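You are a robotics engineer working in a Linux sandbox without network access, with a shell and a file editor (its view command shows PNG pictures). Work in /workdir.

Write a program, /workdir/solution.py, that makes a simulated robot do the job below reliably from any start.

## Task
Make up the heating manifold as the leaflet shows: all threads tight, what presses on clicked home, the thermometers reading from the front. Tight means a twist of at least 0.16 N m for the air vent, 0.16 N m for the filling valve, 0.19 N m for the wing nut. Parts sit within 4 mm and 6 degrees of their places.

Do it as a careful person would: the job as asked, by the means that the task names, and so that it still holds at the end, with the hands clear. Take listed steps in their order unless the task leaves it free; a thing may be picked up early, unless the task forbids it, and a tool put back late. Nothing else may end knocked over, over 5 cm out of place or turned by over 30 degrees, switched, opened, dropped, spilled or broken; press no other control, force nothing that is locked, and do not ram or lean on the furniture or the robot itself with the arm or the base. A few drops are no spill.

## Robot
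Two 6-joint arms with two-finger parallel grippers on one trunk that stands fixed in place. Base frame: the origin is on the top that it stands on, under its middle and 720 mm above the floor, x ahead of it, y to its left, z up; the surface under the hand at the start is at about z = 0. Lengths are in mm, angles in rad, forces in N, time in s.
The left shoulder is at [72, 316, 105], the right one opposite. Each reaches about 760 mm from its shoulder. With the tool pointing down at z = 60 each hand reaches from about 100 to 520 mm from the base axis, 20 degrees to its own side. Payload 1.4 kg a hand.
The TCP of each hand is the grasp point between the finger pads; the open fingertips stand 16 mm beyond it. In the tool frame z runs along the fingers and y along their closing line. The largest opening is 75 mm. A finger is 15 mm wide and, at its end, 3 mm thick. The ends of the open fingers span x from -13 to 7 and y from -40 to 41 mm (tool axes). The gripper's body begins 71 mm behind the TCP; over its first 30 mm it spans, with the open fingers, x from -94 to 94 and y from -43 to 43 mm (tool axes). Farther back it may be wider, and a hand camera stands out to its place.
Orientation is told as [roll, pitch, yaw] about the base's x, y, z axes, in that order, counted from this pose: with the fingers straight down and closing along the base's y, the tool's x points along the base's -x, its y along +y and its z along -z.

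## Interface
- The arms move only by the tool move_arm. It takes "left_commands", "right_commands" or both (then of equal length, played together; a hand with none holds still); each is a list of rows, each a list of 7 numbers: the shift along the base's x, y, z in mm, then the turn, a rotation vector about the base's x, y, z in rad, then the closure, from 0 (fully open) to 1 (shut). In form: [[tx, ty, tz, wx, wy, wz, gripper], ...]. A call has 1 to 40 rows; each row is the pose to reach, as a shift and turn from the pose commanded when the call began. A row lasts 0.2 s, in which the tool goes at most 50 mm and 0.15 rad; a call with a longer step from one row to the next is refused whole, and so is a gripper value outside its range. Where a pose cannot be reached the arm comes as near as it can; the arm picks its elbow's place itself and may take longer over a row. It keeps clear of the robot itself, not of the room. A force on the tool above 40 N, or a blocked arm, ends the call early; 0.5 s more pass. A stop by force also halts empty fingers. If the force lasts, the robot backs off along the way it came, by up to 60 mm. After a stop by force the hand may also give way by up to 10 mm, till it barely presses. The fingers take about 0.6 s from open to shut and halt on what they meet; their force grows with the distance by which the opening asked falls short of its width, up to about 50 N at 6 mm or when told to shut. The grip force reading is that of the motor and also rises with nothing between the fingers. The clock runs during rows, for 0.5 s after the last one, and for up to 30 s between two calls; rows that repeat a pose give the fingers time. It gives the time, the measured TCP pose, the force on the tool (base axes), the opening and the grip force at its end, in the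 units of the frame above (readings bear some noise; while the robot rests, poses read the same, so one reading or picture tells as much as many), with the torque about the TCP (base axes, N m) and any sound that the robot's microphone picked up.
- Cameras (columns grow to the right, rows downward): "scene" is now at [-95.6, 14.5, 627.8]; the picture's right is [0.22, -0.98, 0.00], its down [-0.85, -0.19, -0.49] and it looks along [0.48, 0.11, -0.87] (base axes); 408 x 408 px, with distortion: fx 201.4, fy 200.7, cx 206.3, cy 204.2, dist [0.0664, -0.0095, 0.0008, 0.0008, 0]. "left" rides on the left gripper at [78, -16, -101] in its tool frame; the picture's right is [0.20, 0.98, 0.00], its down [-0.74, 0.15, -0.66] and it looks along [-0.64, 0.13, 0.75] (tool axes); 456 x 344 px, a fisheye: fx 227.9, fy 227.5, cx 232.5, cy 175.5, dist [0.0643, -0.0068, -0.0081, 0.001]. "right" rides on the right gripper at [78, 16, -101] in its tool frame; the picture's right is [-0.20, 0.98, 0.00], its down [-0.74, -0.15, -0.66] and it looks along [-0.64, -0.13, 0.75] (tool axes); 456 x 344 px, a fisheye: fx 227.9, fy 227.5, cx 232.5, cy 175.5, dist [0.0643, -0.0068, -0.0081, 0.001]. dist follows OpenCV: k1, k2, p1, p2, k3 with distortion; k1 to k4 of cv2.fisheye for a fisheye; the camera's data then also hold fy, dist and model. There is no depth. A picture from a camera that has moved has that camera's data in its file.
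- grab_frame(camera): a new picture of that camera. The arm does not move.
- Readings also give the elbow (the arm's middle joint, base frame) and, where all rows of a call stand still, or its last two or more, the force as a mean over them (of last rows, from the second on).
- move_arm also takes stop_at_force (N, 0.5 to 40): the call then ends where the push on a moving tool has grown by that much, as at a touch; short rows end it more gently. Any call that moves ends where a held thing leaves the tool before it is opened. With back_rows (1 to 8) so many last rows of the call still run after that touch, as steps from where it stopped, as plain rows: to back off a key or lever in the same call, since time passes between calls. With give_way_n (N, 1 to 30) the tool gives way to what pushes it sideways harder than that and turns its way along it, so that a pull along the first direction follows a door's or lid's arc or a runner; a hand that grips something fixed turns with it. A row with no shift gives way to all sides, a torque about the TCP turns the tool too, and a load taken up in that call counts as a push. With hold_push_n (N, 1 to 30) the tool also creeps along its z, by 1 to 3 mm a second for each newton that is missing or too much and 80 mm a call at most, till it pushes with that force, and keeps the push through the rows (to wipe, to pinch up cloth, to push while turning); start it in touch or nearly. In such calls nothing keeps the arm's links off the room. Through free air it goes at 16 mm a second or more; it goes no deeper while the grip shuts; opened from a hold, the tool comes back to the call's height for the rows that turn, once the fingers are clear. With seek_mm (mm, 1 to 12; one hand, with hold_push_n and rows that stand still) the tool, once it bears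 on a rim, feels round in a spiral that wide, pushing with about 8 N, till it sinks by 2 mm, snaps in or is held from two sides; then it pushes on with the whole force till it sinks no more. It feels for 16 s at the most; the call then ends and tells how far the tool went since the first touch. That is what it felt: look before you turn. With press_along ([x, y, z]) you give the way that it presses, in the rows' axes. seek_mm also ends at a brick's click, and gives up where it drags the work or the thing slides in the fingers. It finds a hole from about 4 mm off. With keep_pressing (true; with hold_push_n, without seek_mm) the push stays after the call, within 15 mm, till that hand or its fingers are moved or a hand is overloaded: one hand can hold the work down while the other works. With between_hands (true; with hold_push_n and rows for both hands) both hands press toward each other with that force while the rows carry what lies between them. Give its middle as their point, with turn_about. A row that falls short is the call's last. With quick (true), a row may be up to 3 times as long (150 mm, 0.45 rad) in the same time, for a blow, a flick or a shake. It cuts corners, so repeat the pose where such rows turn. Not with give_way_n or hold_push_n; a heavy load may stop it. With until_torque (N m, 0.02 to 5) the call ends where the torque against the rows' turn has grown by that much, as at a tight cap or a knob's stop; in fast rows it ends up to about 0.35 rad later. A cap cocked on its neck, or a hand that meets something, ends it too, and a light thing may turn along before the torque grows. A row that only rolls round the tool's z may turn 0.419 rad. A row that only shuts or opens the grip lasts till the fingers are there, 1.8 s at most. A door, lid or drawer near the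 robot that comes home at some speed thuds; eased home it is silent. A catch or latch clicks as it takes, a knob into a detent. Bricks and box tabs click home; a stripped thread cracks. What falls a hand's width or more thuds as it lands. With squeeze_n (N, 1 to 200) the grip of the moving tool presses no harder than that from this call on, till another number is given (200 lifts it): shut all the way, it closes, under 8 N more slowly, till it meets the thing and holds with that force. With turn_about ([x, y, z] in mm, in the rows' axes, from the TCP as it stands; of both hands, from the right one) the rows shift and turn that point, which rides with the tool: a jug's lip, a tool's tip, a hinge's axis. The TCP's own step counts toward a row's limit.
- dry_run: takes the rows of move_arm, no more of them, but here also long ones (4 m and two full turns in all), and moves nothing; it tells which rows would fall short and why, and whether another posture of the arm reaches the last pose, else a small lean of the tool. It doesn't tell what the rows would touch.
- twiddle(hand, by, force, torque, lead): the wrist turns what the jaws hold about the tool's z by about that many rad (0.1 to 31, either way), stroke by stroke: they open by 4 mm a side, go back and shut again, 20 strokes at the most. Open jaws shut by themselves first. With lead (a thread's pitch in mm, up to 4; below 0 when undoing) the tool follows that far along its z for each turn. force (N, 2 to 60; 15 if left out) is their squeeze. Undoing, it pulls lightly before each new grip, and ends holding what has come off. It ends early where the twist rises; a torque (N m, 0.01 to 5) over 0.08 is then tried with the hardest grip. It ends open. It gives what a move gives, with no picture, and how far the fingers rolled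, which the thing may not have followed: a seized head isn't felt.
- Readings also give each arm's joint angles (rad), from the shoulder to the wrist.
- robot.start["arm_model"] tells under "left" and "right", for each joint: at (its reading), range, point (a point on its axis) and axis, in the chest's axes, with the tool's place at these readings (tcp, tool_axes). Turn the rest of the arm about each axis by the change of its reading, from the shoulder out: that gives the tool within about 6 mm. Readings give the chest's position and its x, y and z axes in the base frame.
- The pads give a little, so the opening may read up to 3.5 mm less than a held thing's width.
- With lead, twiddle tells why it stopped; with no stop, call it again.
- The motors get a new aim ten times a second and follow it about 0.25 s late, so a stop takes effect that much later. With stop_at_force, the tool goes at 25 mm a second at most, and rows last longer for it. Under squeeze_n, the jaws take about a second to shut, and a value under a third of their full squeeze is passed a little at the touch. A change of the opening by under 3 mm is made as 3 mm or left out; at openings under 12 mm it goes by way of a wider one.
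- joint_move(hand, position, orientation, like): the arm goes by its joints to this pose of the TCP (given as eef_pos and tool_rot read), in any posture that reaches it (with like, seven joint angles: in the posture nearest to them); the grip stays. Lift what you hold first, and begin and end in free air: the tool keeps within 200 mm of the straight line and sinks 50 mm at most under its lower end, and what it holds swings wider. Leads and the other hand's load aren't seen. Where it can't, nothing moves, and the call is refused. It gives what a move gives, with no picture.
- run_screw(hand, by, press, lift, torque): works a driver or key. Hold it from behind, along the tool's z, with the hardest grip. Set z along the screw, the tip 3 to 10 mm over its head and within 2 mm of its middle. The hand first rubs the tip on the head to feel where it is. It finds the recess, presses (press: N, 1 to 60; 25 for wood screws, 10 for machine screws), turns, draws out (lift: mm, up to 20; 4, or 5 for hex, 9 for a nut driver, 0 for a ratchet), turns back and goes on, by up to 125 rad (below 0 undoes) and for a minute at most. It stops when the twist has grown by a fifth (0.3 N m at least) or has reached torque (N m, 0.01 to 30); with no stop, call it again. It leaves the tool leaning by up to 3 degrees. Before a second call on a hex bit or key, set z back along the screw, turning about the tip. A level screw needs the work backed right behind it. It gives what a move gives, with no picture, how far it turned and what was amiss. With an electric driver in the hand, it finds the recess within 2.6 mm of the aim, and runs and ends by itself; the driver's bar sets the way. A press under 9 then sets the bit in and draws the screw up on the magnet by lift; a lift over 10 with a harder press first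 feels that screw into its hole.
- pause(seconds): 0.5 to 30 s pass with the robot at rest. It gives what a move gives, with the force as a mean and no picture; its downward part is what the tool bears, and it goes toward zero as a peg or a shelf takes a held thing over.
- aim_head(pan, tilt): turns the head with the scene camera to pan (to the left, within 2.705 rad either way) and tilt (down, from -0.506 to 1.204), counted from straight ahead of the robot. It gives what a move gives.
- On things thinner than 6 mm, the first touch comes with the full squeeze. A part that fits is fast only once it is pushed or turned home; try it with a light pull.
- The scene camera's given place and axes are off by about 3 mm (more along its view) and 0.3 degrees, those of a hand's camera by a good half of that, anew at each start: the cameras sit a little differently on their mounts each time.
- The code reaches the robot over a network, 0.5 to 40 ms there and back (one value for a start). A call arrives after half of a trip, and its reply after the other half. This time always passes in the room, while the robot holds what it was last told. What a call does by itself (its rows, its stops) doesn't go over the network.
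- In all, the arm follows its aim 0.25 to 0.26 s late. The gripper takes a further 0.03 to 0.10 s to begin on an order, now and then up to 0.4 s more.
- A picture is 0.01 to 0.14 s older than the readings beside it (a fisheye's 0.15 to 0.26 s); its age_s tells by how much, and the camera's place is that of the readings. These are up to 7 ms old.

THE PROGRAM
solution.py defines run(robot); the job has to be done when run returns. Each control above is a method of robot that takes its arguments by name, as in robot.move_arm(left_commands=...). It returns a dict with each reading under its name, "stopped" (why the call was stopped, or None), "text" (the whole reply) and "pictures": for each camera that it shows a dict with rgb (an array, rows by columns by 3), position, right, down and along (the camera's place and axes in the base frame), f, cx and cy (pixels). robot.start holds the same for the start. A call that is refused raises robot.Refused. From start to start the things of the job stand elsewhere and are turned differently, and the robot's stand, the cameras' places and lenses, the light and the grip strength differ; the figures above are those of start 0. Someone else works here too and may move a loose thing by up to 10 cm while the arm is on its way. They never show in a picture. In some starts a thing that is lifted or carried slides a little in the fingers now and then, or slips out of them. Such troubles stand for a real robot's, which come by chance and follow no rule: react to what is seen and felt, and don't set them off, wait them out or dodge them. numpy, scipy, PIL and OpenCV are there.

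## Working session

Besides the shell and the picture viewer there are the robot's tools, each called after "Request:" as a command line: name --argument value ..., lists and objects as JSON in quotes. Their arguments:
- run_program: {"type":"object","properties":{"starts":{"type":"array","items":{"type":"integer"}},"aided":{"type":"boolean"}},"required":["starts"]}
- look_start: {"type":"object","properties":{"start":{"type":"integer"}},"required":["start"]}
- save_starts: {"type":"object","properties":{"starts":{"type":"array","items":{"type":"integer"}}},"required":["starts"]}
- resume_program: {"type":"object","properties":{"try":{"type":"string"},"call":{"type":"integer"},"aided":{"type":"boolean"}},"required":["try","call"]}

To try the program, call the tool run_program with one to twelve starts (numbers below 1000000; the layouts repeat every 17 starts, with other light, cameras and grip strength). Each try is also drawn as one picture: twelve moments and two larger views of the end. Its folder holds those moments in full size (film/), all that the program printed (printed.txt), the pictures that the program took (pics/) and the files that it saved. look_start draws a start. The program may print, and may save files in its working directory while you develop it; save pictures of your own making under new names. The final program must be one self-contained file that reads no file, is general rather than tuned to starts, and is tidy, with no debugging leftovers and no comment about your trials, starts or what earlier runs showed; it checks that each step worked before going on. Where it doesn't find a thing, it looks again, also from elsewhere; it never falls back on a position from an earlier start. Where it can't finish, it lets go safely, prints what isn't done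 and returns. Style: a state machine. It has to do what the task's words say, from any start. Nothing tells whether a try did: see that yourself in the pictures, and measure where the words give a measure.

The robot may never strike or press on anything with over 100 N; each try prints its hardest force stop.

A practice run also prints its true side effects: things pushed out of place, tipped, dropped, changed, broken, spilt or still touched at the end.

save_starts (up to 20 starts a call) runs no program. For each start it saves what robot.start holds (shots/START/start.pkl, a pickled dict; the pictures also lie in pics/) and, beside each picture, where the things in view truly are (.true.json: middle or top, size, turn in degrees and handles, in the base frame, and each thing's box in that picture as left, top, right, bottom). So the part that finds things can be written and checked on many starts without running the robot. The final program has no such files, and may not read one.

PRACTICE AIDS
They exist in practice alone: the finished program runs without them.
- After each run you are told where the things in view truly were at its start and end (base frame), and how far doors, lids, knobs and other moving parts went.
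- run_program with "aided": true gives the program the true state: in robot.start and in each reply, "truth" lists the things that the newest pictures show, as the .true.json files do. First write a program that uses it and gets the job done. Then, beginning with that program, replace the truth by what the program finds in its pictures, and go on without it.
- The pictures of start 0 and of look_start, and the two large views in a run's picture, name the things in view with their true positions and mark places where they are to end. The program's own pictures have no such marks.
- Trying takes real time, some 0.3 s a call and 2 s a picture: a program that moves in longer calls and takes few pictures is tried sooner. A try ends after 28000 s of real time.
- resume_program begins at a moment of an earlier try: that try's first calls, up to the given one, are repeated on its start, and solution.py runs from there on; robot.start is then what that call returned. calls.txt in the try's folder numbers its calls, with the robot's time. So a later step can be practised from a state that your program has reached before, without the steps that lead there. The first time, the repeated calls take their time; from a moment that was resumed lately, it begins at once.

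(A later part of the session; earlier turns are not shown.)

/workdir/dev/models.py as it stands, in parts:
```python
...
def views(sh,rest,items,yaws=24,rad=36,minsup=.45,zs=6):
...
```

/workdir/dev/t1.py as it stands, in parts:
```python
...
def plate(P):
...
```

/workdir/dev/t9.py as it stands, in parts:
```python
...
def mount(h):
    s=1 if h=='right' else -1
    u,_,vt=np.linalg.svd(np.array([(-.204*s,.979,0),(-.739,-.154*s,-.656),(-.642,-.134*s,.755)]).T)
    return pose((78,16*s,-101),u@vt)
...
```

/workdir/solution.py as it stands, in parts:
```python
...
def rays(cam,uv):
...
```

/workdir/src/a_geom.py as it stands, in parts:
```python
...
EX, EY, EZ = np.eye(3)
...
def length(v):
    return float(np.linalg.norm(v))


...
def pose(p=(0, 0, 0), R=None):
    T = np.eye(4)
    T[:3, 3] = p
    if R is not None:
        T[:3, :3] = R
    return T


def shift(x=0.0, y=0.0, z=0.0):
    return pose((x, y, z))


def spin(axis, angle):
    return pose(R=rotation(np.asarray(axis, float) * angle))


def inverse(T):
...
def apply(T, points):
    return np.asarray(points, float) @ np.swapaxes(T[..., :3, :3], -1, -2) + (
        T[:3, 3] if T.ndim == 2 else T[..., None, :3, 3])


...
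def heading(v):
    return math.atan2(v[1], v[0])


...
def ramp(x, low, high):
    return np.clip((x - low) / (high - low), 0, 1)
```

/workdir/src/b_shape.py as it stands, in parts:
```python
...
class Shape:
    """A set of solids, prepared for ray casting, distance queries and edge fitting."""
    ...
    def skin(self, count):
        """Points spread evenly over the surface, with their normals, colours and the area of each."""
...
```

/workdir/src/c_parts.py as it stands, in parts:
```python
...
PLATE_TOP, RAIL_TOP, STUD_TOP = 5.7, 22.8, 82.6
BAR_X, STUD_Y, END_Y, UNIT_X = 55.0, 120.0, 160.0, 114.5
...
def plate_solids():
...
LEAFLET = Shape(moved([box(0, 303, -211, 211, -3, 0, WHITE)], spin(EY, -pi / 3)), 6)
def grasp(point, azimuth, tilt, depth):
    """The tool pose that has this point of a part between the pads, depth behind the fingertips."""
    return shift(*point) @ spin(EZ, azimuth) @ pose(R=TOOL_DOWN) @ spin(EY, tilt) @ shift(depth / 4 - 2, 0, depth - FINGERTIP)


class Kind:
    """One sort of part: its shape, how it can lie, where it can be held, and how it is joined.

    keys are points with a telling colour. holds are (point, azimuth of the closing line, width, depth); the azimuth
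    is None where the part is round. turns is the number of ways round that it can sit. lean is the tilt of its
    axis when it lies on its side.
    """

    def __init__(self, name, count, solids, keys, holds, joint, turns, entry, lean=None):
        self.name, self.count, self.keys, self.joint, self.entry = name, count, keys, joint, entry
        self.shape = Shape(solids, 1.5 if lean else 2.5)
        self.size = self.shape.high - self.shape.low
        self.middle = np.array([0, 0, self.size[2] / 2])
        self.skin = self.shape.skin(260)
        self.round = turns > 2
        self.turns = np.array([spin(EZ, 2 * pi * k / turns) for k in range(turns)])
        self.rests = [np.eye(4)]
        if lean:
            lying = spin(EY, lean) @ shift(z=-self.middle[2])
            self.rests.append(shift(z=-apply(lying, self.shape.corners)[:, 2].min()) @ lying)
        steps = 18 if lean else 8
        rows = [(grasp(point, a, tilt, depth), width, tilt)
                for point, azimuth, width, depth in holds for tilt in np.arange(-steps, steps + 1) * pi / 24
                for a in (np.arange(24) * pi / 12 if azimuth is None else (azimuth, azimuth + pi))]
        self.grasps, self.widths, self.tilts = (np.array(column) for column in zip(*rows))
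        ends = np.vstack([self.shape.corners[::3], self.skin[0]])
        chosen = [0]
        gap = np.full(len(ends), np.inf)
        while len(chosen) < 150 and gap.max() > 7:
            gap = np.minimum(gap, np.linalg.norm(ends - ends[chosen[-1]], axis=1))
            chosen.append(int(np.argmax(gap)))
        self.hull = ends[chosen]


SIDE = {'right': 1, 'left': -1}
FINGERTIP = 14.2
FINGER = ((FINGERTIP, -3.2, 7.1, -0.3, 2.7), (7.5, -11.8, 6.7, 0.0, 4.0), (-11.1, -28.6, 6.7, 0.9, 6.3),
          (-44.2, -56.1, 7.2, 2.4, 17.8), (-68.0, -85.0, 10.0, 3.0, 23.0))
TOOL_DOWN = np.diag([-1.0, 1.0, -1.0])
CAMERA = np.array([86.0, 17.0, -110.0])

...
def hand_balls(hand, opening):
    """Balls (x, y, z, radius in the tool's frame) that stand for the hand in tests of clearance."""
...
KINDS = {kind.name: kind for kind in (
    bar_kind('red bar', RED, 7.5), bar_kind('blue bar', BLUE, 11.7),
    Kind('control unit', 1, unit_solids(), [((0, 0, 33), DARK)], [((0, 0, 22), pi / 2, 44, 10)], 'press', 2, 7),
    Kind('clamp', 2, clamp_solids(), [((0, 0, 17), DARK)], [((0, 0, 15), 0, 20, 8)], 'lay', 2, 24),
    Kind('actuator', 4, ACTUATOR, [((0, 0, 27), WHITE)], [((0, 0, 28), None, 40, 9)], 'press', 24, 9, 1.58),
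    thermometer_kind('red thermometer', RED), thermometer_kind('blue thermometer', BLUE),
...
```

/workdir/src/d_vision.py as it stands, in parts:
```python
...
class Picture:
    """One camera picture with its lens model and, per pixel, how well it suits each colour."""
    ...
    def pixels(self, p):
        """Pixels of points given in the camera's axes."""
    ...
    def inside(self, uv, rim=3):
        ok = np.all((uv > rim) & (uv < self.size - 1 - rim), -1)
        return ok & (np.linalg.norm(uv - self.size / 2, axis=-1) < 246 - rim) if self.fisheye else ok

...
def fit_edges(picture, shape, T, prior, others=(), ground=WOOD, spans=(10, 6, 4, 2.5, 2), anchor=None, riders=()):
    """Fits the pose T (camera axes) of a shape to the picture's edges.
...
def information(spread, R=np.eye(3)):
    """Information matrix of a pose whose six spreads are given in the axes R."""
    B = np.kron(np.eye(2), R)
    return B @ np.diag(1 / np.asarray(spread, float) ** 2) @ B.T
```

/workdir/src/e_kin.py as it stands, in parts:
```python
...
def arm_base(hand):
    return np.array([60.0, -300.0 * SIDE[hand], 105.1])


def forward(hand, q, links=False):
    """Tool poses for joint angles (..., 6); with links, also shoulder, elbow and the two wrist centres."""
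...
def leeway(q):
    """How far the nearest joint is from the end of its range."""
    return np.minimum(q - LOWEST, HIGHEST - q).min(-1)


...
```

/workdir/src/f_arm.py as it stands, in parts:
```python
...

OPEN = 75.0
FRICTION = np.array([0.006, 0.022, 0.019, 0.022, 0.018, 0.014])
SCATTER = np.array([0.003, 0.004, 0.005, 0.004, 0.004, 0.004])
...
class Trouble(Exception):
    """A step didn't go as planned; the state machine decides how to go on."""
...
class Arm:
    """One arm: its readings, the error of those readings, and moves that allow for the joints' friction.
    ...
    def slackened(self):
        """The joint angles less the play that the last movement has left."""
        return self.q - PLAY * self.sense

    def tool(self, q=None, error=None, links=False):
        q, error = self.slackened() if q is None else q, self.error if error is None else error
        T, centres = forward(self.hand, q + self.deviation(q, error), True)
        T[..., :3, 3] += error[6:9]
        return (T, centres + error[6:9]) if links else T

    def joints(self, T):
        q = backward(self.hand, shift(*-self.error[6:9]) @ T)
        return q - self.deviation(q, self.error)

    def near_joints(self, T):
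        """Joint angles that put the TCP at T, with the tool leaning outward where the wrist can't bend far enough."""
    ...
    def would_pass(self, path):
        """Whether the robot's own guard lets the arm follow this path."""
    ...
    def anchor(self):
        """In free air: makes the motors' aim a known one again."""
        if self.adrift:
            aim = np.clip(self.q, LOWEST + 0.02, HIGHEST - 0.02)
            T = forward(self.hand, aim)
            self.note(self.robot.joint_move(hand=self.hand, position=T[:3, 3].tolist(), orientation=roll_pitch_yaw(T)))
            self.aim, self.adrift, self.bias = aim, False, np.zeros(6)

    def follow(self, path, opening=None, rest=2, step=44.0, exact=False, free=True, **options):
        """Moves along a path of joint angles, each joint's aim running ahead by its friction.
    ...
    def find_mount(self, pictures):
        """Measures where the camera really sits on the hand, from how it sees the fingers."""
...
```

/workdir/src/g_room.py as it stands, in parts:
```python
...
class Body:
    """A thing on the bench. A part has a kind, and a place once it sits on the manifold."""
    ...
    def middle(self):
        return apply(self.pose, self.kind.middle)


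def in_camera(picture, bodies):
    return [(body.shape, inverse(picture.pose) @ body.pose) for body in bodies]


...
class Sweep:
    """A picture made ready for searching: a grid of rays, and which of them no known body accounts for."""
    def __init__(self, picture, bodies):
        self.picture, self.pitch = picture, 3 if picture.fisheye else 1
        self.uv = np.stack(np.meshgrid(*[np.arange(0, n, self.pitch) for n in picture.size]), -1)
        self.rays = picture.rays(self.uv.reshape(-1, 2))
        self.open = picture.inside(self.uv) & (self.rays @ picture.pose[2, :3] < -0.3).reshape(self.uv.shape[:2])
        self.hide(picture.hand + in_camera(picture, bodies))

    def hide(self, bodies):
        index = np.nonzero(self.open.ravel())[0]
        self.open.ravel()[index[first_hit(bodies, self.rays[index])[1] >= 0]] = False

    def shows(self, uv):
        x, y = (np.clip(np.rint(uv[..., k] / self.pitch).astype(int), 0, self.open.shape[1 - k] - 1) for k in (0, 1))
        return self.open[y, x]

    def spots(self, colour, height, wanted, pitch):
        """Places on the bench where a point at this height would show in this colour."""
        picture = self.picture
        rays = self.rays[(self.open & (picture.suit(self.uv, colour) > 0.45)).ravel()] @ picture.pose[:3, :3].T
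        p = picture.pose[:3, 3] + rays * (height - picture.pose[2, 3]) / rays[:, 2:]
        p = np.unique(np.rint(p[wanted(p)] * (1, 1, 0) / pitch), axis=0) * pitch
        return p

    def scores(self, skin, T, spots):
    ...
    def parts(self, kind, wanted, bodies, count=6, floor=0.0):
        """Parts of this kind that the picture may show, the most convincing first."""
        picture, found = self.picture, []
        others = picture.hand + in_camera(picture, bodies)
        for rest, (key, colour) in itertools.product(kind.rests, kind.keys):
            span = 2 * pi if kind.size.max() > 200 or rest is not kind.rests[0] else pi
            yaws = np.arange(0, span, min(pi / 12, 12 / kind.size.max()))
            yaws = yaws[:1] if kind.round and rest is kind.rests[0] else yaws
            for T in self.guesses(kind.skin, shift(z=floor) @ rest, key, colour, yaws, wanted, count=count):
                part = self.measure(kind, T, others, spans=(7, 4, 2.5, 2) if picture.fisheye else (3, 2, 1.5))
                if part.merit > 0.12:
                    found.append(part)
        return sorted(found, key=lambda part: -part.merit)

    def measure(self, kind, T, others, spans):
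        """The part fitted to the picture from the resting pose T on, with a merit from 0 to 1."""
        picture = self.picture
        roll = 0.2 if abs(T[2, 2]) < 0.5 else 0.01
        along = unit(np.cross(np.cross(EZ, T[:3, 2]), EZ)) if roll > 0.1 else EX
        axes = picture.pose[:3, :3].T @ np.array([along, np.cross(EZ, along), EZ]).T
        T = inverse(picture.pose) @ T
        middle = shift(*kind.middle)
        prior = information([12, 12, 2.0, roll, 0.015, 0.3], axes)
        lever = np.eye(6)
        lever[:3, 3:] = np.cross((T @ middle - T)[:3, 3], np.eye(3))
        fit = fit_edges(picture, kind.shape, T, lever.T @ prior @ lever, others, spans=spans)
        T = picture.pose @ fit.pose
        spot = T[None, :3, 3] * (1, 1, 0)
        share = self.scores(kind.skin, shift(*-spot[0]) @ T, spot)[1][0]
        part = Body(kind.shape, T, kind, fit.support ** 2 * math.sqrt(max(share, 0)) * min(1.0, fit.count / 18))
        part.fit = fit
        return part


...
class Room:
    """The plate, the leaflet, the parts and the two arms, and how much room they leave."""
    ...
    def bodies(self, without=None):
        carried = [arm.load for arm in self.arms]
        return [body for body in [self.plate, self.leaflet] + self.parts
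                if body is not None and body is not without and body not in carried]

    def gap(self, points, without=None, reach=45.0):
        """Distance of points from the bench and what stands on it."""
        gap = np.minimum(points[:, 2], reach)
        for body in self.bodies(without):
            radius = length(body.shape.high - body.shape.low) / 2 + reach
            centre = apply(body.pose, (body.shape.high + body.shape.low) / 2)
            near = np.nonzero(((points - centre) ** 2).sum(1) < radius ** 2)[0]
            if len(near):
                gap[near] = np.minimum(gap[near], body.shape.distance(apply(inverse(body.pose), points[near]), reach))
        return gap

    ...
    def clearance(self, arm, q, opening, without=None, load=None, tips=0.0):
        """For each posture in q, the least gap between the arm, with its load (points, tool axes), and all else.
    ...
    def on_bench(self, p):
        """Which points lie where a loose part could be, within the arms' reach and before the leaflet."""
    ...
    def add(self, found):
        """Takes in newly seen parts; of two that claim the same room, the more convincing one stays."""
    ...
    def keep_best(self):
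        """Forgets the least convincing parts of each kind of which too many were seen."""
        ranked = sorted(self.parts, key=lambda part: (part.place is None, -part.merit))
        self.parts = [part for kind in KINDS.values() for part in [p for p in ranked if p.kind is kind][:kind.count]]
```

View /workdir/v/a.png

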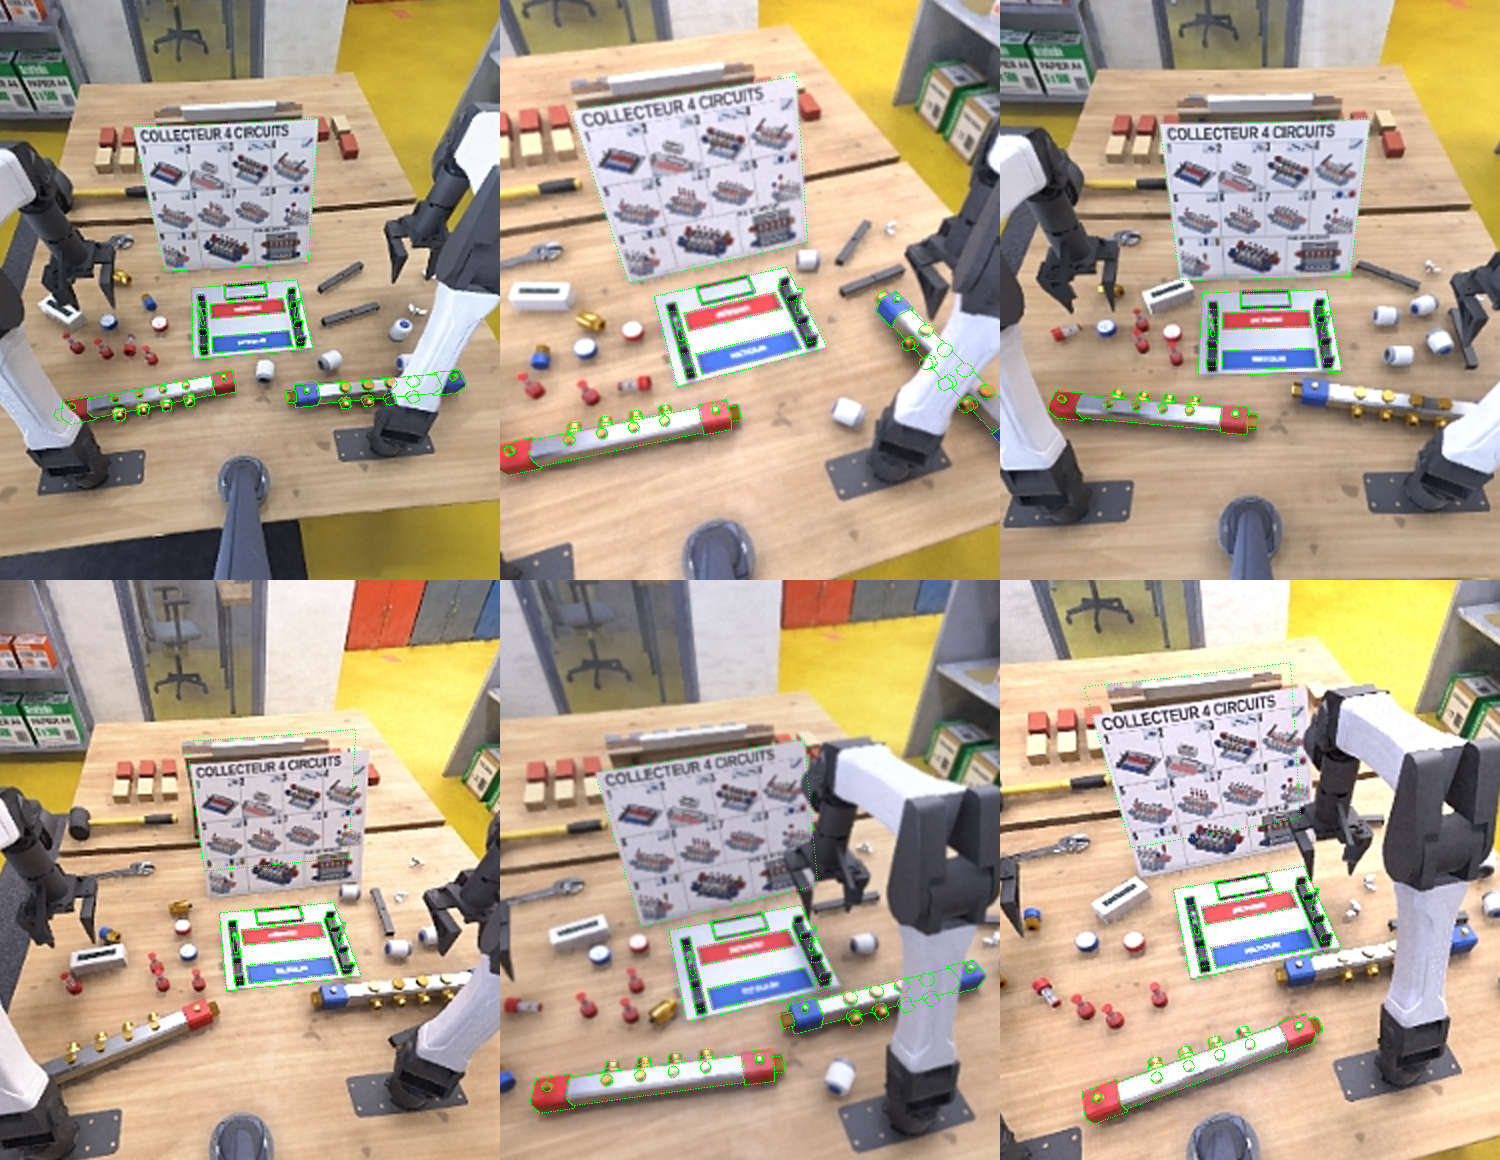

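```bash
cd /workdir; python - <<'E'
s=open('src/g_room.py').read()
s=s.replace("""        self.open = picture.inside(self.uv) & (self.rays @ picture.pose[2, :3] < -0.3).reshape(self.uv.shape[:2])
""","""        self.open = picture.inside(self.uv)
""")
s=s.replace("""        p = picture.pose[:3, 3] + rays * (height - picture.pose[2, 3]) / rays[:, 2:]
        p = np.unique(np.rint(p[wanted(p)] * (1, 1, 0) / pitch), axis=0) * pitch
        return p
""","""        rays = rays[rays[:, 2] < -0.35]
        p = picture.pose[:3, 3] + rays * (height - picture.pose[2, 3]) / rays[:, 2:]
        return np.unique(np.rint(p[wanted(p)] * (1, 1, 0) / pitch), axis=0) * pitch
""")
s=s.replace("yaws = yaws[:1] if kind.round and rest is kind.rests[0] else yaws","yaws = yaws[:1] if kind.round and rest is kind.rests[0] else yaws")
s=s.replace("""        T = picture.pose @ fit.pose
        spot""","""        T = kind.levelled(picture.pose @ fit.pose)
        spot""")
open('src/g_room.py','w').write(s)
s=open('src/c_parts.py').read()
old=s[s.index("class Kind:"):s.index("SIDE = {")]
new='''class Kind:
    """One sort of part: its shape, how it can lie, where it can be held, and how it is joined.

    keys are points with a telling colour. holds are (point, azimuth of the closing line, width, depth); the azimuth
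    is None where the part is round. turns is the number of ways round that it may sit, entry how deep it goes onto
    its place, and lean the tilt of its axis when it lies on its side.
    """

    def __init__(self, name, count, solids, keys, holds, joint, turns, entry, lean=None):
        self.name, self.count, self.keys, self.joint, self.entry = name, count, keys, joint, entry
        self.shape = Shape(solids, 1.5 if lean else 2.5)
        self.size = self.shape.high - self.shape.low
        self.middle = np.array([0, 0, self.size[2] / 2])
        self.skin = self.shape.skin(260)
        self.round = holds[0][1] is None
        self.turns = np.array([spin(EZ, 2 * pi * k / turns) for k in range(turns)])
        self.alike = self.round and turns > 1
        self.rests = [np.eye(4)]
        if lean:
            lying = spin(EY, lean) @ shift(z=-self.middle[2])
            self.rests.append(shift(z=-apply(lying, self.shape.corners)[:, 2].min()) @ lying)
        self.hull = spread_out(np.vstack([self.shape.corners[::3], self.skin[0]]), 150, 7)
        self._list_grasps(holds)

    def _list_grasps(self, holds):
        """Tool poses in the part's frame. Those that differ only by a turn of a round part share a family.

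        A loose grasp takes a lying part from any side; it is only good for moving it about on the bench.
        """
        rows, steps, around = [], 18 if len(self.rests) > 1 else 8, np.arange(24) * pi / 12
        for (point, azimuth, width, depth), k in itertools.product(holds, range(-steps, steps + 1)):
            family = len(rows)
            for a in around if azimuth is None else (azimuth, azimuth + pi):
                G = grasp(point, a, k * pi / 24, depth)
                if self.round or self.shape.distance(apply(G, hand_balls('right', width + 5)[:, :3])).min() > 0:
                    rows.append((G, width, family if self.alike else len(rows), False))
        for rest, a, k in itertools.product(self.rests[1:], around, range(-7, 8)):
            hull, height = apply(rest, self.hull), apply(rest, self.middle)[2]
            width = 2 * np.abs(hull @ (-sin(a), cos(a), 0)).max()
            if width < OPEN - 10:
                rows.append((inverse(rest) @ grasp((0, 0, height), a, k * pi / 24, 6), width, len(rows), True))
        self.grasps, self.widths, family, self.loose = (np.array(column) for column in zip(*rows))
        self.family = np.unique(family, return_inverse=True)[1]

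    def levelled(self, T):
        """The same pose, but for a turn about the part's own axis that can't be seen."""
        if abs(T[2, 2]) > 0.7 or not (self.round or T[2, 0] > 0):
            return T
        return T @ spin(EZ, math.atan2(-T[2, 1], -T[2, 0]) if self.round else pi)


'''
s=s.replace(old,new).replace("SIDE = {'right': 1, 'left': -1}\n","SIDE = {'right': 1, 'left': -1}\nOPEN = 75.0\n")
open('src/c_parts.py','w').write(s)
s=open('src/f_arm.py').read().replace("OPEN = 75.0\n","");open('src/f_arm.py','w').write(s)
open('src/a_geom.py','a').write('''

def spread_out(points, count, apart=0.0):
    """At most count of the points, each as far as can be from those before it, and at least apart."""
    chosen, gap = [0], np.full(len(points), np.inf)
    while len(chosen) < count:
        gap = np.minimum(gap, np.linalg.norm(points - points[chosen[-1]], axis=1))
        if gap.max() <= apart:
            break
        chosen.append(int(np.argmax(gap)))
    return points[chosen]
''')
E
cat > src/h_plan.py <<'E'


# ------------------------------------------------------------------------------------------- planning

HOVER = 45.0
PARKED = np.array([-1.0, -0.15, 1.25, 1.1, pi / 2, 0.0])
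REGRASP_COST = 4.0


class Move:
    """One pick and place: the arm, the number of the grasp, the opening before it, and the poses the part may end in."""

    def __init__(self, arm, grasp_number, opening, targets, final, cost):
        self.arm, self.number, self.opening = arm, grasp_number, opening
        self.targets, self.final, self.cost = targets, final, cost


def load_points(arm):
    return None if arm.load is None else apply(arm.held, arm.load.kind.hull)


def column(arm, T, heights):
    """The postures with the tool at these heights above T."""
    return arm.near_joints(np.array([shift(z=h) @ T for h in heights]))


def posture_cost(arm, T):
    """How awkward it is to work with the tool at T; infinite where the arm can't."""
    room = np.minimum(leeway(arm.joints(T)), leeway(arm.joints(shift(z=12) @ T)) + 0.015)
    return np.where(room > 0.04, 1.5 * ramp(-room, -0.2, -0.04) ** 2 + 2 * (1 + T[..., 2, 2]), np.inf)


def bench_cost(kind, T):
    """For each grasp of a part that rests at T: how near the hand comes to the bench, and how lopsided it holds."""
    tools, cost = T @ kind.grasps, np.full(len(kind.grasps), np.inf)
    index = np.nonzero((tools[:, 2, 2] < -0.4) & (np.abs(tools[:, 2, 1]) < (0.55 if kind.round else 0.2))
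                       & ((abs(T[2, 2]) < 0.5) | ~kind.loose))[0]
    for width in np.unique(kind.widths[index]):
        some = index[kind.widths[index] == width]
        balls = hand_balls('right', round(min(width + 16, OPEN)))
        height = apply(tools[some], balls[:, :3])[..., 2] - balls[:, 3]
        tips, body = height[:, balls[:, 2] > -12].min(1), height[:, balls[:, 2] <= -12].min(1)
        cost[some] = np.where((tips > 0.5) & (body > 2.5), 2 * ramp(-body, -14, -2.5) ** 2 + ramp(-tips, -3, 0), np.inf)
    return cost + 8 * tools[:, 2, 1] ** 2 + 4.0 * kind.loose


def mount_cost(arm, kind, T):
    """Beyond posture_cost: pressing and turning go best with the tool upright and the wrist above the work."""
    cost = posture_cost(arm, T)
    if kind.joint != 'lay':
        wrist = T[..., :2, 3] * 0 + TOOL * T[..., :2, 2] + (kind.joint == 'press') * TOOL_OFFSET * T[..., :2, 0]
        cost = cost + (np.linalg.norm(wrist, axis=-1) / 55) ** 2
    return cost


class Planner:
    """Chooses grasps, places to set a part down on the way, and paths."""

    def __init__(self, room):
        self.room = room
        self.random = np.random.default_rng(1)
        self.views = self.random.uniform([-1.5, -0.6, 0.6, 0.0, 0.8, -1.9], [1.7, 1.1, 2.3, 1.45, 2.34, 1.9], (24000, 6))

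    def margin(self, arm, q, opening, load):
        return self.room.clearance(arm, q, opening, load=load) - 30 * (leeway(q) < 0.02)

    def route(self, arm, goal, opening, start=None, load=None):
        """A clear path to the posture goal that the robot's guard lets pass, or None."""
        check = start is None
        start, load = arm.q if check else start, load_points(arm) if check else load
        ends = self.margin(arm, np.array([start, goal]), opening, load)
        if ends[1] < 0:
            return None
        swing = np.array([550, 550, 450, 300, 250, 130]) + (0 if load is None else np.abs(load).max())

        def clear(a, b):
            q = np.linspace(a, b, int(np.abs(b - a) @ swing / 22) + 3)
            need = np.min([np.full(len(q), 16.0)] + [gap - 2 + 0.04 * np.abs(q - end) @ swing
                                                     for gap, end in zip(ends, (start, goal))], 0)
            return all((self.margin(arm, q[k::4], opening, load) > need[k::4]).all() for k in (2, 0, 1, 3))

        def lifted(q, height):
            return column(arm, arm.tool(q), [height])[0]

        def trials():
            yield []
            for height in (40, 80, 130, 190):
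                up = [lifted(q, max(15.0, height + 70 - arm.tool(q)[2, 3])) for q in (start, goal)]
                yield from ([up[1]], [up[0]], up)
            for _ in range(60):
                up = [lifted(q, self.random.uniform(20, 160)) for q in (start, goal)]
                via = (up[0] + up[1]) / 2 + self.random.normal(0, 1, 6) * (0.35, 0.2, 0.3, 0.3, 0.3, 0.5)
                yield [up[0], np.clip(via, LOWEST + 0.1, HIGHEST - 0.1), up[1]]

        refusals = 0
        for vias in trials():
            path = [start, *vias, goal]
            if all(clear(a, b) for a, b in zip(path, path[1:])):
                if not check or arm.would_pass(path[1:]):
                    return path[1:]
                refusals += 1
                if refusals > 3:
                    break
        return None

    def room_cost(self, arm, T, opening, without=None, heights=(0, 15, 30, HOVER)):
        """How tight it is for the hand to come down to T and go up again; infinite where it would touch."""
        q = column(arm, T, heights)
        gap = self.room.clearance(arm, q, opening, without, tips=6.0).min()
        return 3 * ramp(-gap, -7, -1) ** 2 if gap > 1 and leeway(q).min() > 0.02 else np.inf

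    def opening_for(self, arm, part, number):
        """The opening that leaves most room round the part for this grasp, and its cost."""
        T, width = part.pose @ part.kind.grasps[number], part.kind.widths[number]
        cost, opening = min((self.room_cost(arm, T, min(width + spare, OPEN)) + extra, min(width + spare, OPEN))
                            for spare, extra in ((22, 0), (14, 0.4)))
        return opening, cost

    def placing(self, arm, part, tools, final, width):
        """Of these tool poses for setting a part down, the number of the best and its cost."""
        cost = mount_cost(arm, part.kind, tools) if final else posture_cost(arm, tools)
        best, lowest = None, np.inf
        for k in np.argsort(cost)[:12]:
            if cost[k] >= lowest:
                break
            total = cost[k] + self.room_cost(arm, tools[k], min(width + 10, OPEN), part)
            if total < lowest:
                best, lowest = k, total
        return best, lowest

    def stations(self, part):
        """Free places on the bench in each way that the part can rest there, with a cost for each."""
        kind, room = part.kind, self.room
        spots = np.array([(x, y, 0.0) for x in range(130, 531, 25) for y in range(-550, 551, 25)])
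        reach = np.min([np.linalg.norm(spots[:, :2] - arm_base(hand)[:2], axis=1) for hand in SIDE], 0)
        gap = room.gap(spots + 20 * EZ, part, 110.0, bench=False) - kind.size[:2].min() / 2
        keep = (reach > 190) & (reach < 440) & (gap > 22) & room.on_bench(spots)
        spots = spots[keep][np.argsort(-gap[keep])]
        chosen = []
        for spot in spots:
            if all(length(spot - other) > 45 for other in chosen):
                chosen.append(spot)
        poses, costs, rests = [], [], []
        for number, rest in enumerate(kind.rests):
            yaws = [0] if kind.alike and number == 0 else np.arange(12) * pi / 6
            T = np.array([shift(*spot) @ spin(EZ, yaw) @ rest for spot in chosen for yaw in yaws]).reshape(-1, 4, 4)
            hull = apply(T, kind.hull[:24])
            gap = room.gap(hull.reshape(-1, 3), part, 50.0, bench=False).reshape(hull.shape[:2])
            for foot in [arm_base(hand) for hand in SIDE] + [0 * EX]:
                gap = np.minimum(gap, np.linalg.norm(hull[..., :2] - foot[:2], axis=2) - 90)
            gap = gap.min(1)
            poses, rests = poses + list(T[gap > 14]), rests + [number] * int((gap > 14).sum())
            costs += list(1.5 * ramp(-gap[gap > 14], -50, -14) ** 2)
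        poses = np.array(poses).reshape(-1, 4, 4)
        return poses, np.array(costs) + np.linalg.norm(poses[:, :2, 3] - part.pose[:2, 3], axis=1) / 600, np.array(rests)

    def plan(self, part, goal, banned=()):
        """The next move on the part's cheapest way to its goal, or None. banned lists (hand, grasp) that failed."""
        kind, arms = part.kind, self.room.arms
        count = kind.family.max() + 1
        first = np.unique(kind.family, return_index=True)[1]
        here = bench_cost(kind, part.pose)
        picks = np.array([here + posture_cost(arm, part.pose @ kind.grasps) for arm in arms])
        for hand, number in banned:
            picks[[arm.hand for arm in arms].index(hand), number] += 6
        goals = goal @ kind.turns
        mounts = np.array([np.where(kind.loose[first], np.inf, mount_cost(arm, kind, goals[:, None] @ kind.grasps[first]).min(0))
                           for arm in arms])
        poses, tolls, visits = np.zeros((0, 4, 4)), np.zeros(0), np.zeros((2, 0, count))
        openings, checked = {}, set()
        for _ in range(150):
            onward, stop = mounts, None
            for _ in range(2 if len(poses) else 0):
                value = (visits + onward[:, None]).min((0, 2)) + tolls + REGRASP_COST
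                stop = visits + value[:, None]
                onward = np.minimum(mounts, stop.min(1))
            total = picks + onward[:, kind.family]
            a, number = np.unravel_index(np.argmin(total), total.shape)
            if total[a, number] > 6.5 and 'stations' not in checked:
                checked.add('stations')
                poses, tolls, rests = self.stations(part)
                visits = self.visit_costs(kind, poses, rests)
                continue
            if total[a, number] == np.inf:
                return None
            arm, family, width = arms[a], kind.family[number], kind.widths[number]
            if (a, number) not in openings:
                openings[a, number], extra = self.opening_for(arm, part, number)
                picks[a, number] += extra
                continue
            final = mounts[a, family] <= onward[a, family]
            station = -1 if final else int(np.argmin(stop[a, :, family]))
            last = (a, family) if final else np.unravel_index(np.argmin(visits[:, station] + mounts), mounts.shape)
            if mounts[last] < np.inf and last not in checked:
                checked.add(last)
                tools = goals @ kind.grasps[first[last[1]]]
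                mounts[last] = self.placing(arms[last[0]], part, tools, True, kind.widths[first[last[1]]])[1]
                continue
            targets = goals if final else poses[station] @ (kind.turns if kind.alike and not kind.loose[number] else kind.turns[:1])
            if not final and (a, station, family) not in checked:
                checked.add((a, station, family))
                targets = targets[bench_cost_of(kind, targets, number) < np.inf]
                visits[a, station, family] += max(0, self.placing(arm, part, targets @ kind.grasps[number], False, width)[1]
                                                  - visits[a, station, family])
                continue
            if not final:
                cost = bench_cost_of(kind, targets, number)
                targets = targets[cost < cost.min() + 1.5]
            return Move(arm, number, openings[a, number], targets, final, total[a, number])
        return None

    def visit_costs(self, kind, poses, rests):
        """For each arm, station and family of grasps: the cost of working there, were nothing else in the way."""
        costs = np.full((len(self.room.arms), len(poses), kind.family.max() + 1), np.inf)
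        for number, rest in enumerate(kind.rests):
            base, some = bench_cost(kind, rest), np.nonzero(rests == number)[0]
            usable = np.nonzero(base < np.inf)[0]
            tools = poses[some, None] @ kind.grasps[usable]
            for a, arm in enumerate(self.room.arms):
                cost = posture_cost(arm, tools) + base[usable]
                for k, family in enumerate(kind.family[usable]):
                    costs[a, some, family] = np.minimum(costs[a, some, family], cost[:, k])
        return costs

    def viewpoints(self, arm, picture, points):
        """Postures in free air, and for each how well its camera would see each of the points (0 to 1)."""
        T = arm.tool(self.views)
        camera = T @ arm.mount
        keep = (T[:, 2, 3] > 135) & (T[:, 2, 2] < -0.55) & (camera[:, 2, 3] > 190) & (camera[:, 2, 3] < 330)
        q, camera = self.views[keep], camera[keep]
        sweep = Sweep(picture, [])
        sweep.open = cv2.erode(sweep.open.astype(np.uint8), np.ones((11, 11), np.uint8), borderValue=0) > 0
        p = apply(inverse(camera), points).astype(np.float32)
        distance = np.linalg.norm(p, axis=2)
        steep = (camera[:, 2, 3, None] - points[:, 2]) / distance
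        return q, sweep.shows(picture.pixels(p)) * ramp(-distance, -440, -310) * ramp(steep, 0.45, 0.65)


def bench_cost_of(kind, poses, number):
    return np.array([bench_cost(kind, T)[number] for T in poses])
E
python - <<'E'
s=open('/workdir/src/g_room.py').read()
s=s.replace('''    def gap(self, points, without=None, reach=45.0):
        """Distance of points from the bench and what stands on it."""
        gap = np.minimum(points[:, 2], reach)''','''    def gap(self, points, without=None, reach=45.0, bench=True):
        """Distance of points from the bench and what stands on it."""
        gap = np.minimum(points[:, 2], reach) if bench else np.full(len(points), reach)''')
open('/workdir/src/g_room.py','w').write(s)
E
cat > src/i_job.py <<'E'


# -------------------------------------------------------------------------------------------- the job


def say(*words):
    print(*words, flush=True)


class Bench:
    """Getting to know the bench: where the plate, the leaflet and the parts are, and how the arms' readings err."""

    def __init__(self, robot):
        self.robot = robot
        self.arms = [Arm(robot, hand) for hand in SIDE]
        self.room = Room(self.arms)
        self.planner = Planner(self.room)
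        self.plate = Shape(plate_solids(), 4)
        self.sample = {}

    def travel(self, arm, goal, opening=None, rest=3):
        """Takes the arm to a posture by a clear path."""
        for other in self.arms:
            if other is not arm and np.abs(other.q - PARKED).max() > 0.2 and other.load is None:
                self.park(other)
        arm.anchor()
        path = self.planner.route(arm, goal, max(arm.opening if opening is None else opening, arm.width))
        if path is None:
            raise Trouble(f'the {arm.hand} arm has no clear way')
        arm.follow(path, opening, rest)

    def park(self, arm):
        arm.anchor()
        path = self.planner.route(arm, PARKED, arm.width)
        arm.follow(path or self.way_up(arm) + [PARKED], rest=0)

    @staticmethod
    def way_up(arm):
        """A way straight up and back from wherever the arm is, to above everything."""
        path = list(column(arm, arm.tool(), [40, 90]))
        return path + [np.r_[path[-1][0], PARKED[1:5], path[-1][5]]]

    def clear_the_view(self):
        for arm in self.arms:
            arm.anchor()
            arm.follow(self.way_up(arm) + [PARKED], OPEN, rest=0)

    def head_sweep(self, pan):
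        self.robot.aim_head(pan=pan, tilt=1.0)
        self.robot.pause(seconds=0.5)
        return Sweep(Picture(self.robot.grab_frame(camera='scene')['pictures']['scene']), self.room.bodies())

    def find_fixture(self, sweep, shape, key, colour, wanted, spread, spans):
        camera = inverse(sweep.picture.pose)
        guesses = sweep.guesses(shape.skin(600), np.eye(4), key, colour, np.arange(-0.4, 0.41, 0.05), wanted, 8, 4, 30)
        fits = [fit_edges(sweep.picture, shape, camera @ T, information(spread, camera[:3, :3]), spans=spans) for T in guesses]
        fit = max(fits, key=lambda fit: fit.support * fit.count, default=None)
        if fit is None or fit.support < 0.7:
            return None
        T = sweep.picture.pose @ fit.pose
        return Body(shape, shift(*T[:2, 3]) @ spin(EZ, heading(T[:3, 0])))

    def find_fixtures(self):
        """Finds the plate, the leaflet and the bars with the head's camera."""
        room = self.room
        for pan in (0.0, 0.5, -0.5, 0.25, -0.25):
            sweep = self.head_sweep(pan)
            room.plate = room.plate or self.find_fixture(sweep, self.plate, (-BAR_X, 60, PLATE_TOP), BLUE, room.on_bench,
                                                         [15, 15, 2, 0.005, 0.005, 0.1], (5, 3, 2, 1.5))
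            room.leaflet = room.leaflet or self.find_fixture(sweep, LEAFLET, (10, 0, 17), WHITE, room.on_bench,
                                                             [25, 25, 2, 0.005, 0.02, 0.1], (10, 7, 5, 3, 2))
            if room.plate and room.leaflet:
                sweep.hide(in_camera(sweep.picture, room.bodies()))
                for kind in self.missing(['red bar', 'blue bar']):
                    room.add(sweep.parts(kind, room.on_bench, room.bodies(), 2)[:1])
                if not self.missing(['red bar', 'blue bar']):
                    return
        if not (room.plate and room.leaflet):
            raise Trouble('the plate or the leaflet is not to be seen')

    def missing(self, names=KINDS, merit=0.2):
        return [KINDS[name] for name in names
                if sum(part.kind.name == name and part.merit > merit for part in self.room.parts) < KINDS[name].count]

    def tour(self, arm, postures):
        """Pictures from these postures, taken in a short round; those that can't be reached are left out."""
        postures = list(postures)
        while postures:
            k = int(np.argmin([(np.abs(q - arm.q) * (2.5, 2, 2, 1, 1, 1)).max() for q in postures]))
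            try:
                self.travel(arm, postures.pop(k), OPEN)
            except Trouble:
                continue
            yield arm.look()

    def free_views(self, arm, postures):
        return self.room.clearance(arm, postures, OPEN) > 25

    def calibrate(self, arm):
        """Looks at the plate from several sides and fits the error of the arm's readings to what is seen."""
        room, sightings, pictures = self.room, [], []
        self.sample[arm] = arm.look()
        points = apply(room.plate.pose, [(x, y, PLATE_TOP) for x in (-70, 0, 70) for y in (-110, 0, 110)])
        postures, sight = self.planner.viewpoints(arm, self.sample[arm], points)
        postures = postures[np.argsort(-sight.sum(1))[:160]]
        postures = spread_out(postures[self.free_views(arm, postures)] * (2, 2, 2, 1, 1, 0.7), 7) / (2, 2, 2, 1, 1, 0.7)
        for picture in self.tour(arm, postures):
            pictures.append(picture)
            T = inverse(picture.pose) @ room.plate.pose
            wide = len(sightings) < 3
            starts = [spin(axis, 0.06) @ T for axis in (EX, -EX, EY, -EY)] * wide + [T]
            fits = [fit_edges(picture, self.plate, S, information([20] * 3 + [0.1] * 3), picture.hand, anchor=T,
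                              spans=(20, 14, 10, 6, 4, 2.5, 2)) for S in starts]
            fit = max(fits, key=lambda fit: fit.count)
            if fit.support > 0.55:
                sightings.append((arm.slackened(), fit))
                arm.calibrate(sightings, room.plate.pose)
        if len(sightings) < 3:
            raise Trouble(f'the {arm.hand} camera does not make out the plate')
        arm.find_mount(pictures)
        arm.calibrate(sightings, room.plate.pose)

    def cells(self):
        """A grid of points over the part of the bench on which loose parts may lie."""
        p = np.array([(x, y, 15.0) for x in range(90, 760, 40) for y in range(-700, 701, 40)])
        return p[self.room.on_bench(p) & (self.room.plate.shape.distance(apply(inverse(self.room.plate.pose), p)) > 10)]

    def scan(self, arm, points, kinds, wanted, enough=lambda: False, most=9):
        """Looks at these points from as few postures as will do, and takes in the parts seen."""
        postures, sight = self.planner.viewpoints(arm, self.sample[arm], points)
        sight *= self.planner.random.uniform(0.8, 1, (len(sight), 1))
        chosen, seen = [], np.zeros(len(points))
        while len(chosen) < most:
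            gain = np.maximum(sight - seen, 0).sum(1)
            k = int(np.argmax(gain))
            if gain[k] < max(0.3, 0.012 * len(points)):
                break
            if self.free_views(arm, postures[k:k + 1])[0]:
                chosen.append(postures[k])
                seen = np.maximum(seen, np.minimum(1.4 * sight[k], 1))
            sight[k] = 0
        for picture in self.tour(arm, chosen):
            self.take_in(picture, kinds, wanted)
            if enough():
                return

    def take_in(self, picture, kinds, wanted):
        """Adds the parts of these kinds that the picture shows to what is known."""
        room, eye = self.room, picture.pose[:3, 3]
        fixed = [body for body in room.bodies() if body.kind is None or body.kind not in kinds or body.place is not None]
        sweep = Sweep(picture, fixed)
        for kind in kinds:
            found = sweep.parts(kind, lambda p: wanted(p) & (np.linalg.norm(p - eye, axis=1) < 450), fixed, kind.count + 1)
            room.add(found)
            sure = [part for part in found if part.merit > 0.45 and part in room.parts]
            fixed = fixed + sure
            sweep.hide(in_camera(picture, sure))

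    def survey(self, arm, kinds):
        cells = self.cells()
        cells = cells[cells[:, 1] * SIDE[arm.hand] < 30]
        self.scan(arm, cells, kinds, self.room.on_bench)
E
cat > dev/mk.sh <<'E'
#!/bin/bash
# usage: mk.sh [extra dev files appended]
cd /workdir; cat src/*.py "$@" > solution.py
E
chmod +x dev/mk.sh
cat > dev/logger.py <<'E'


# ---- development logging
import pickle, time
np.set_printoptions(precision=3, suppress=True, linewidth=200)
_LOG = open('log.txt', 'w'); _PICS = []; _T0 = time.time(); _ROB = {}
def log(*a):
    _LOG.write('%6.0f %5.0f %3d ' % (time.time() - _T0, _ROB.get('t', 0), _ROB.get('n', 0)) + ' '.join(str(np.round(x, 3)) if isinstance(x, (float, np.ndarray)) else str(x) for x in a) + '\n'); _LOG.flush()
class Spy:
    def __init__(s, r): s._r = r; s.start = r.start; s.Refused = r.Refused; s.f = open('calls.pkl', 'wb')
    def __getattr__(s, k):
        def call(**kw):
            o = getattr(s._r, k)(**kw); _ROB['n'] = _ROB.get('n', 0) + 1; _ROB['t'] = o.get('t', _ROB.get('t', 0))
            if k == 'grab_frame': _ROB['pic'] = o['pictures'][kw['camera']]
            else: pickle.dump((_ROB['n'], k, kw, {a: b for a, b in o.items() if a != 'pictures'}), s.f); s.f.flush()
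            return o
        return call
_look = Arm.look; _PF = open('pics.pkl', 'wb')
def look(self):
    p = _look(self); d = dict(_ROB['pic']); d['rgb'] = cv2.imencode('.jpg', d['rgb'][..., ::-1], [cv2.IMWRITE_JPEG_QUALITY, 97, cv2.IMWRITE_JPEG_SAMPLING_FACTOR, cv2.IMWRITE_JPEG_SAMPLING_FACTOR_444])[1]
    pickle.dump(dict(n=_ROB['n'], data=d, pose=p.pose, mount=self.mount, width=self.width, hand=self.hand, q=self.q, held=self.held, load=self.load and self.load.kind.name, state=_ROB['dump']() if 'dump' in _ROB else None), _PF); _PF.flush()
    return p
Arm.look = look
def dump(b):
    r = b.room
    return dict(plate=r.plate and r.plate.pose, leaflet=r.leaflet and r.leaflet.pose, parts=[(p.kind.name, p.pose, p.merit, p.place, any(p is a.load for a in b.arms)) for p in r.parts],
                arms=[(a.error, a.mount, a.friction, a.q) for a in b.arms])
E
cat > dev/x_survey.py <<'E'
def run(robot):
    b = Bench(Spy(robot)); _ROB['dump'] = lambda: dump(b)
    b.clear_the_view(); log('parked')
    b.find_fixtures(); log('fixtures', b.room.plate.pose[:2, 3], b.room.leaflet.pose[:2, 3], [(p.kind.name, round(p.merit, 2)) for p in b.room.parts])
    for arm in b.arms:
        b.calibrate(arm); log('cal', arm.hand, arm.error, arm.mount[:3, 3], arm.friction)
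        b.survey(arm, list(KINDS.values())); log('surveyed')
    for p in sorted(b.room.parts, key=lambda p: (p.kind.name, -p.merit)): log(p.kind.name, p.merit, p.middle.round(), round(p.pose[2, 2], 2))
    b.room.keep_best(); pickle.dump(dump(b), open('state.pkl', 'wb'))
    print([k.name for k in b.missing()])
E
dev/mk.sh dev/logger.py dev/x_survey.py; cd /tmp; python -c "
import time;t=time.time()
exec(open('/workdir/solution.py').read());print(time.time()-t)
for k in KINDS.values(): print(k.name,len(k.grasps),k.family.max()+1,k.loose.sum())
print(forward('right',PARKED,True))"
```

```text
0.41768455505371094
red bar 12 12 0
blue bar 12 12 0
control unit 34 34 0
clamp 34 34 0
actuator 1248 397 360
red thermometer 408 408 0
blue thermometer 408 408 0
air vent 1248 397 360
filling valve 1248 397 360
flow meter 1248 397 360
wing nut 508 508 360
(array([[  -0.318,    0.841,    0.437,  243.695],
       [   0.495,    0.54 ,   -0.68 , -586.088],
       [  -0.808,    0.   ,   -0.589,  353.807],
       [   0.   ,    0.   ,    0.   ,    1.   ]]), array([[  70.806, -316.829,  105.1  ],
       [  49.49 , -283.632,  366.136],
       [ 152.758, -444.462,  530.739],
       [ 185.084, -494.807,  487.19 ]]))
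```

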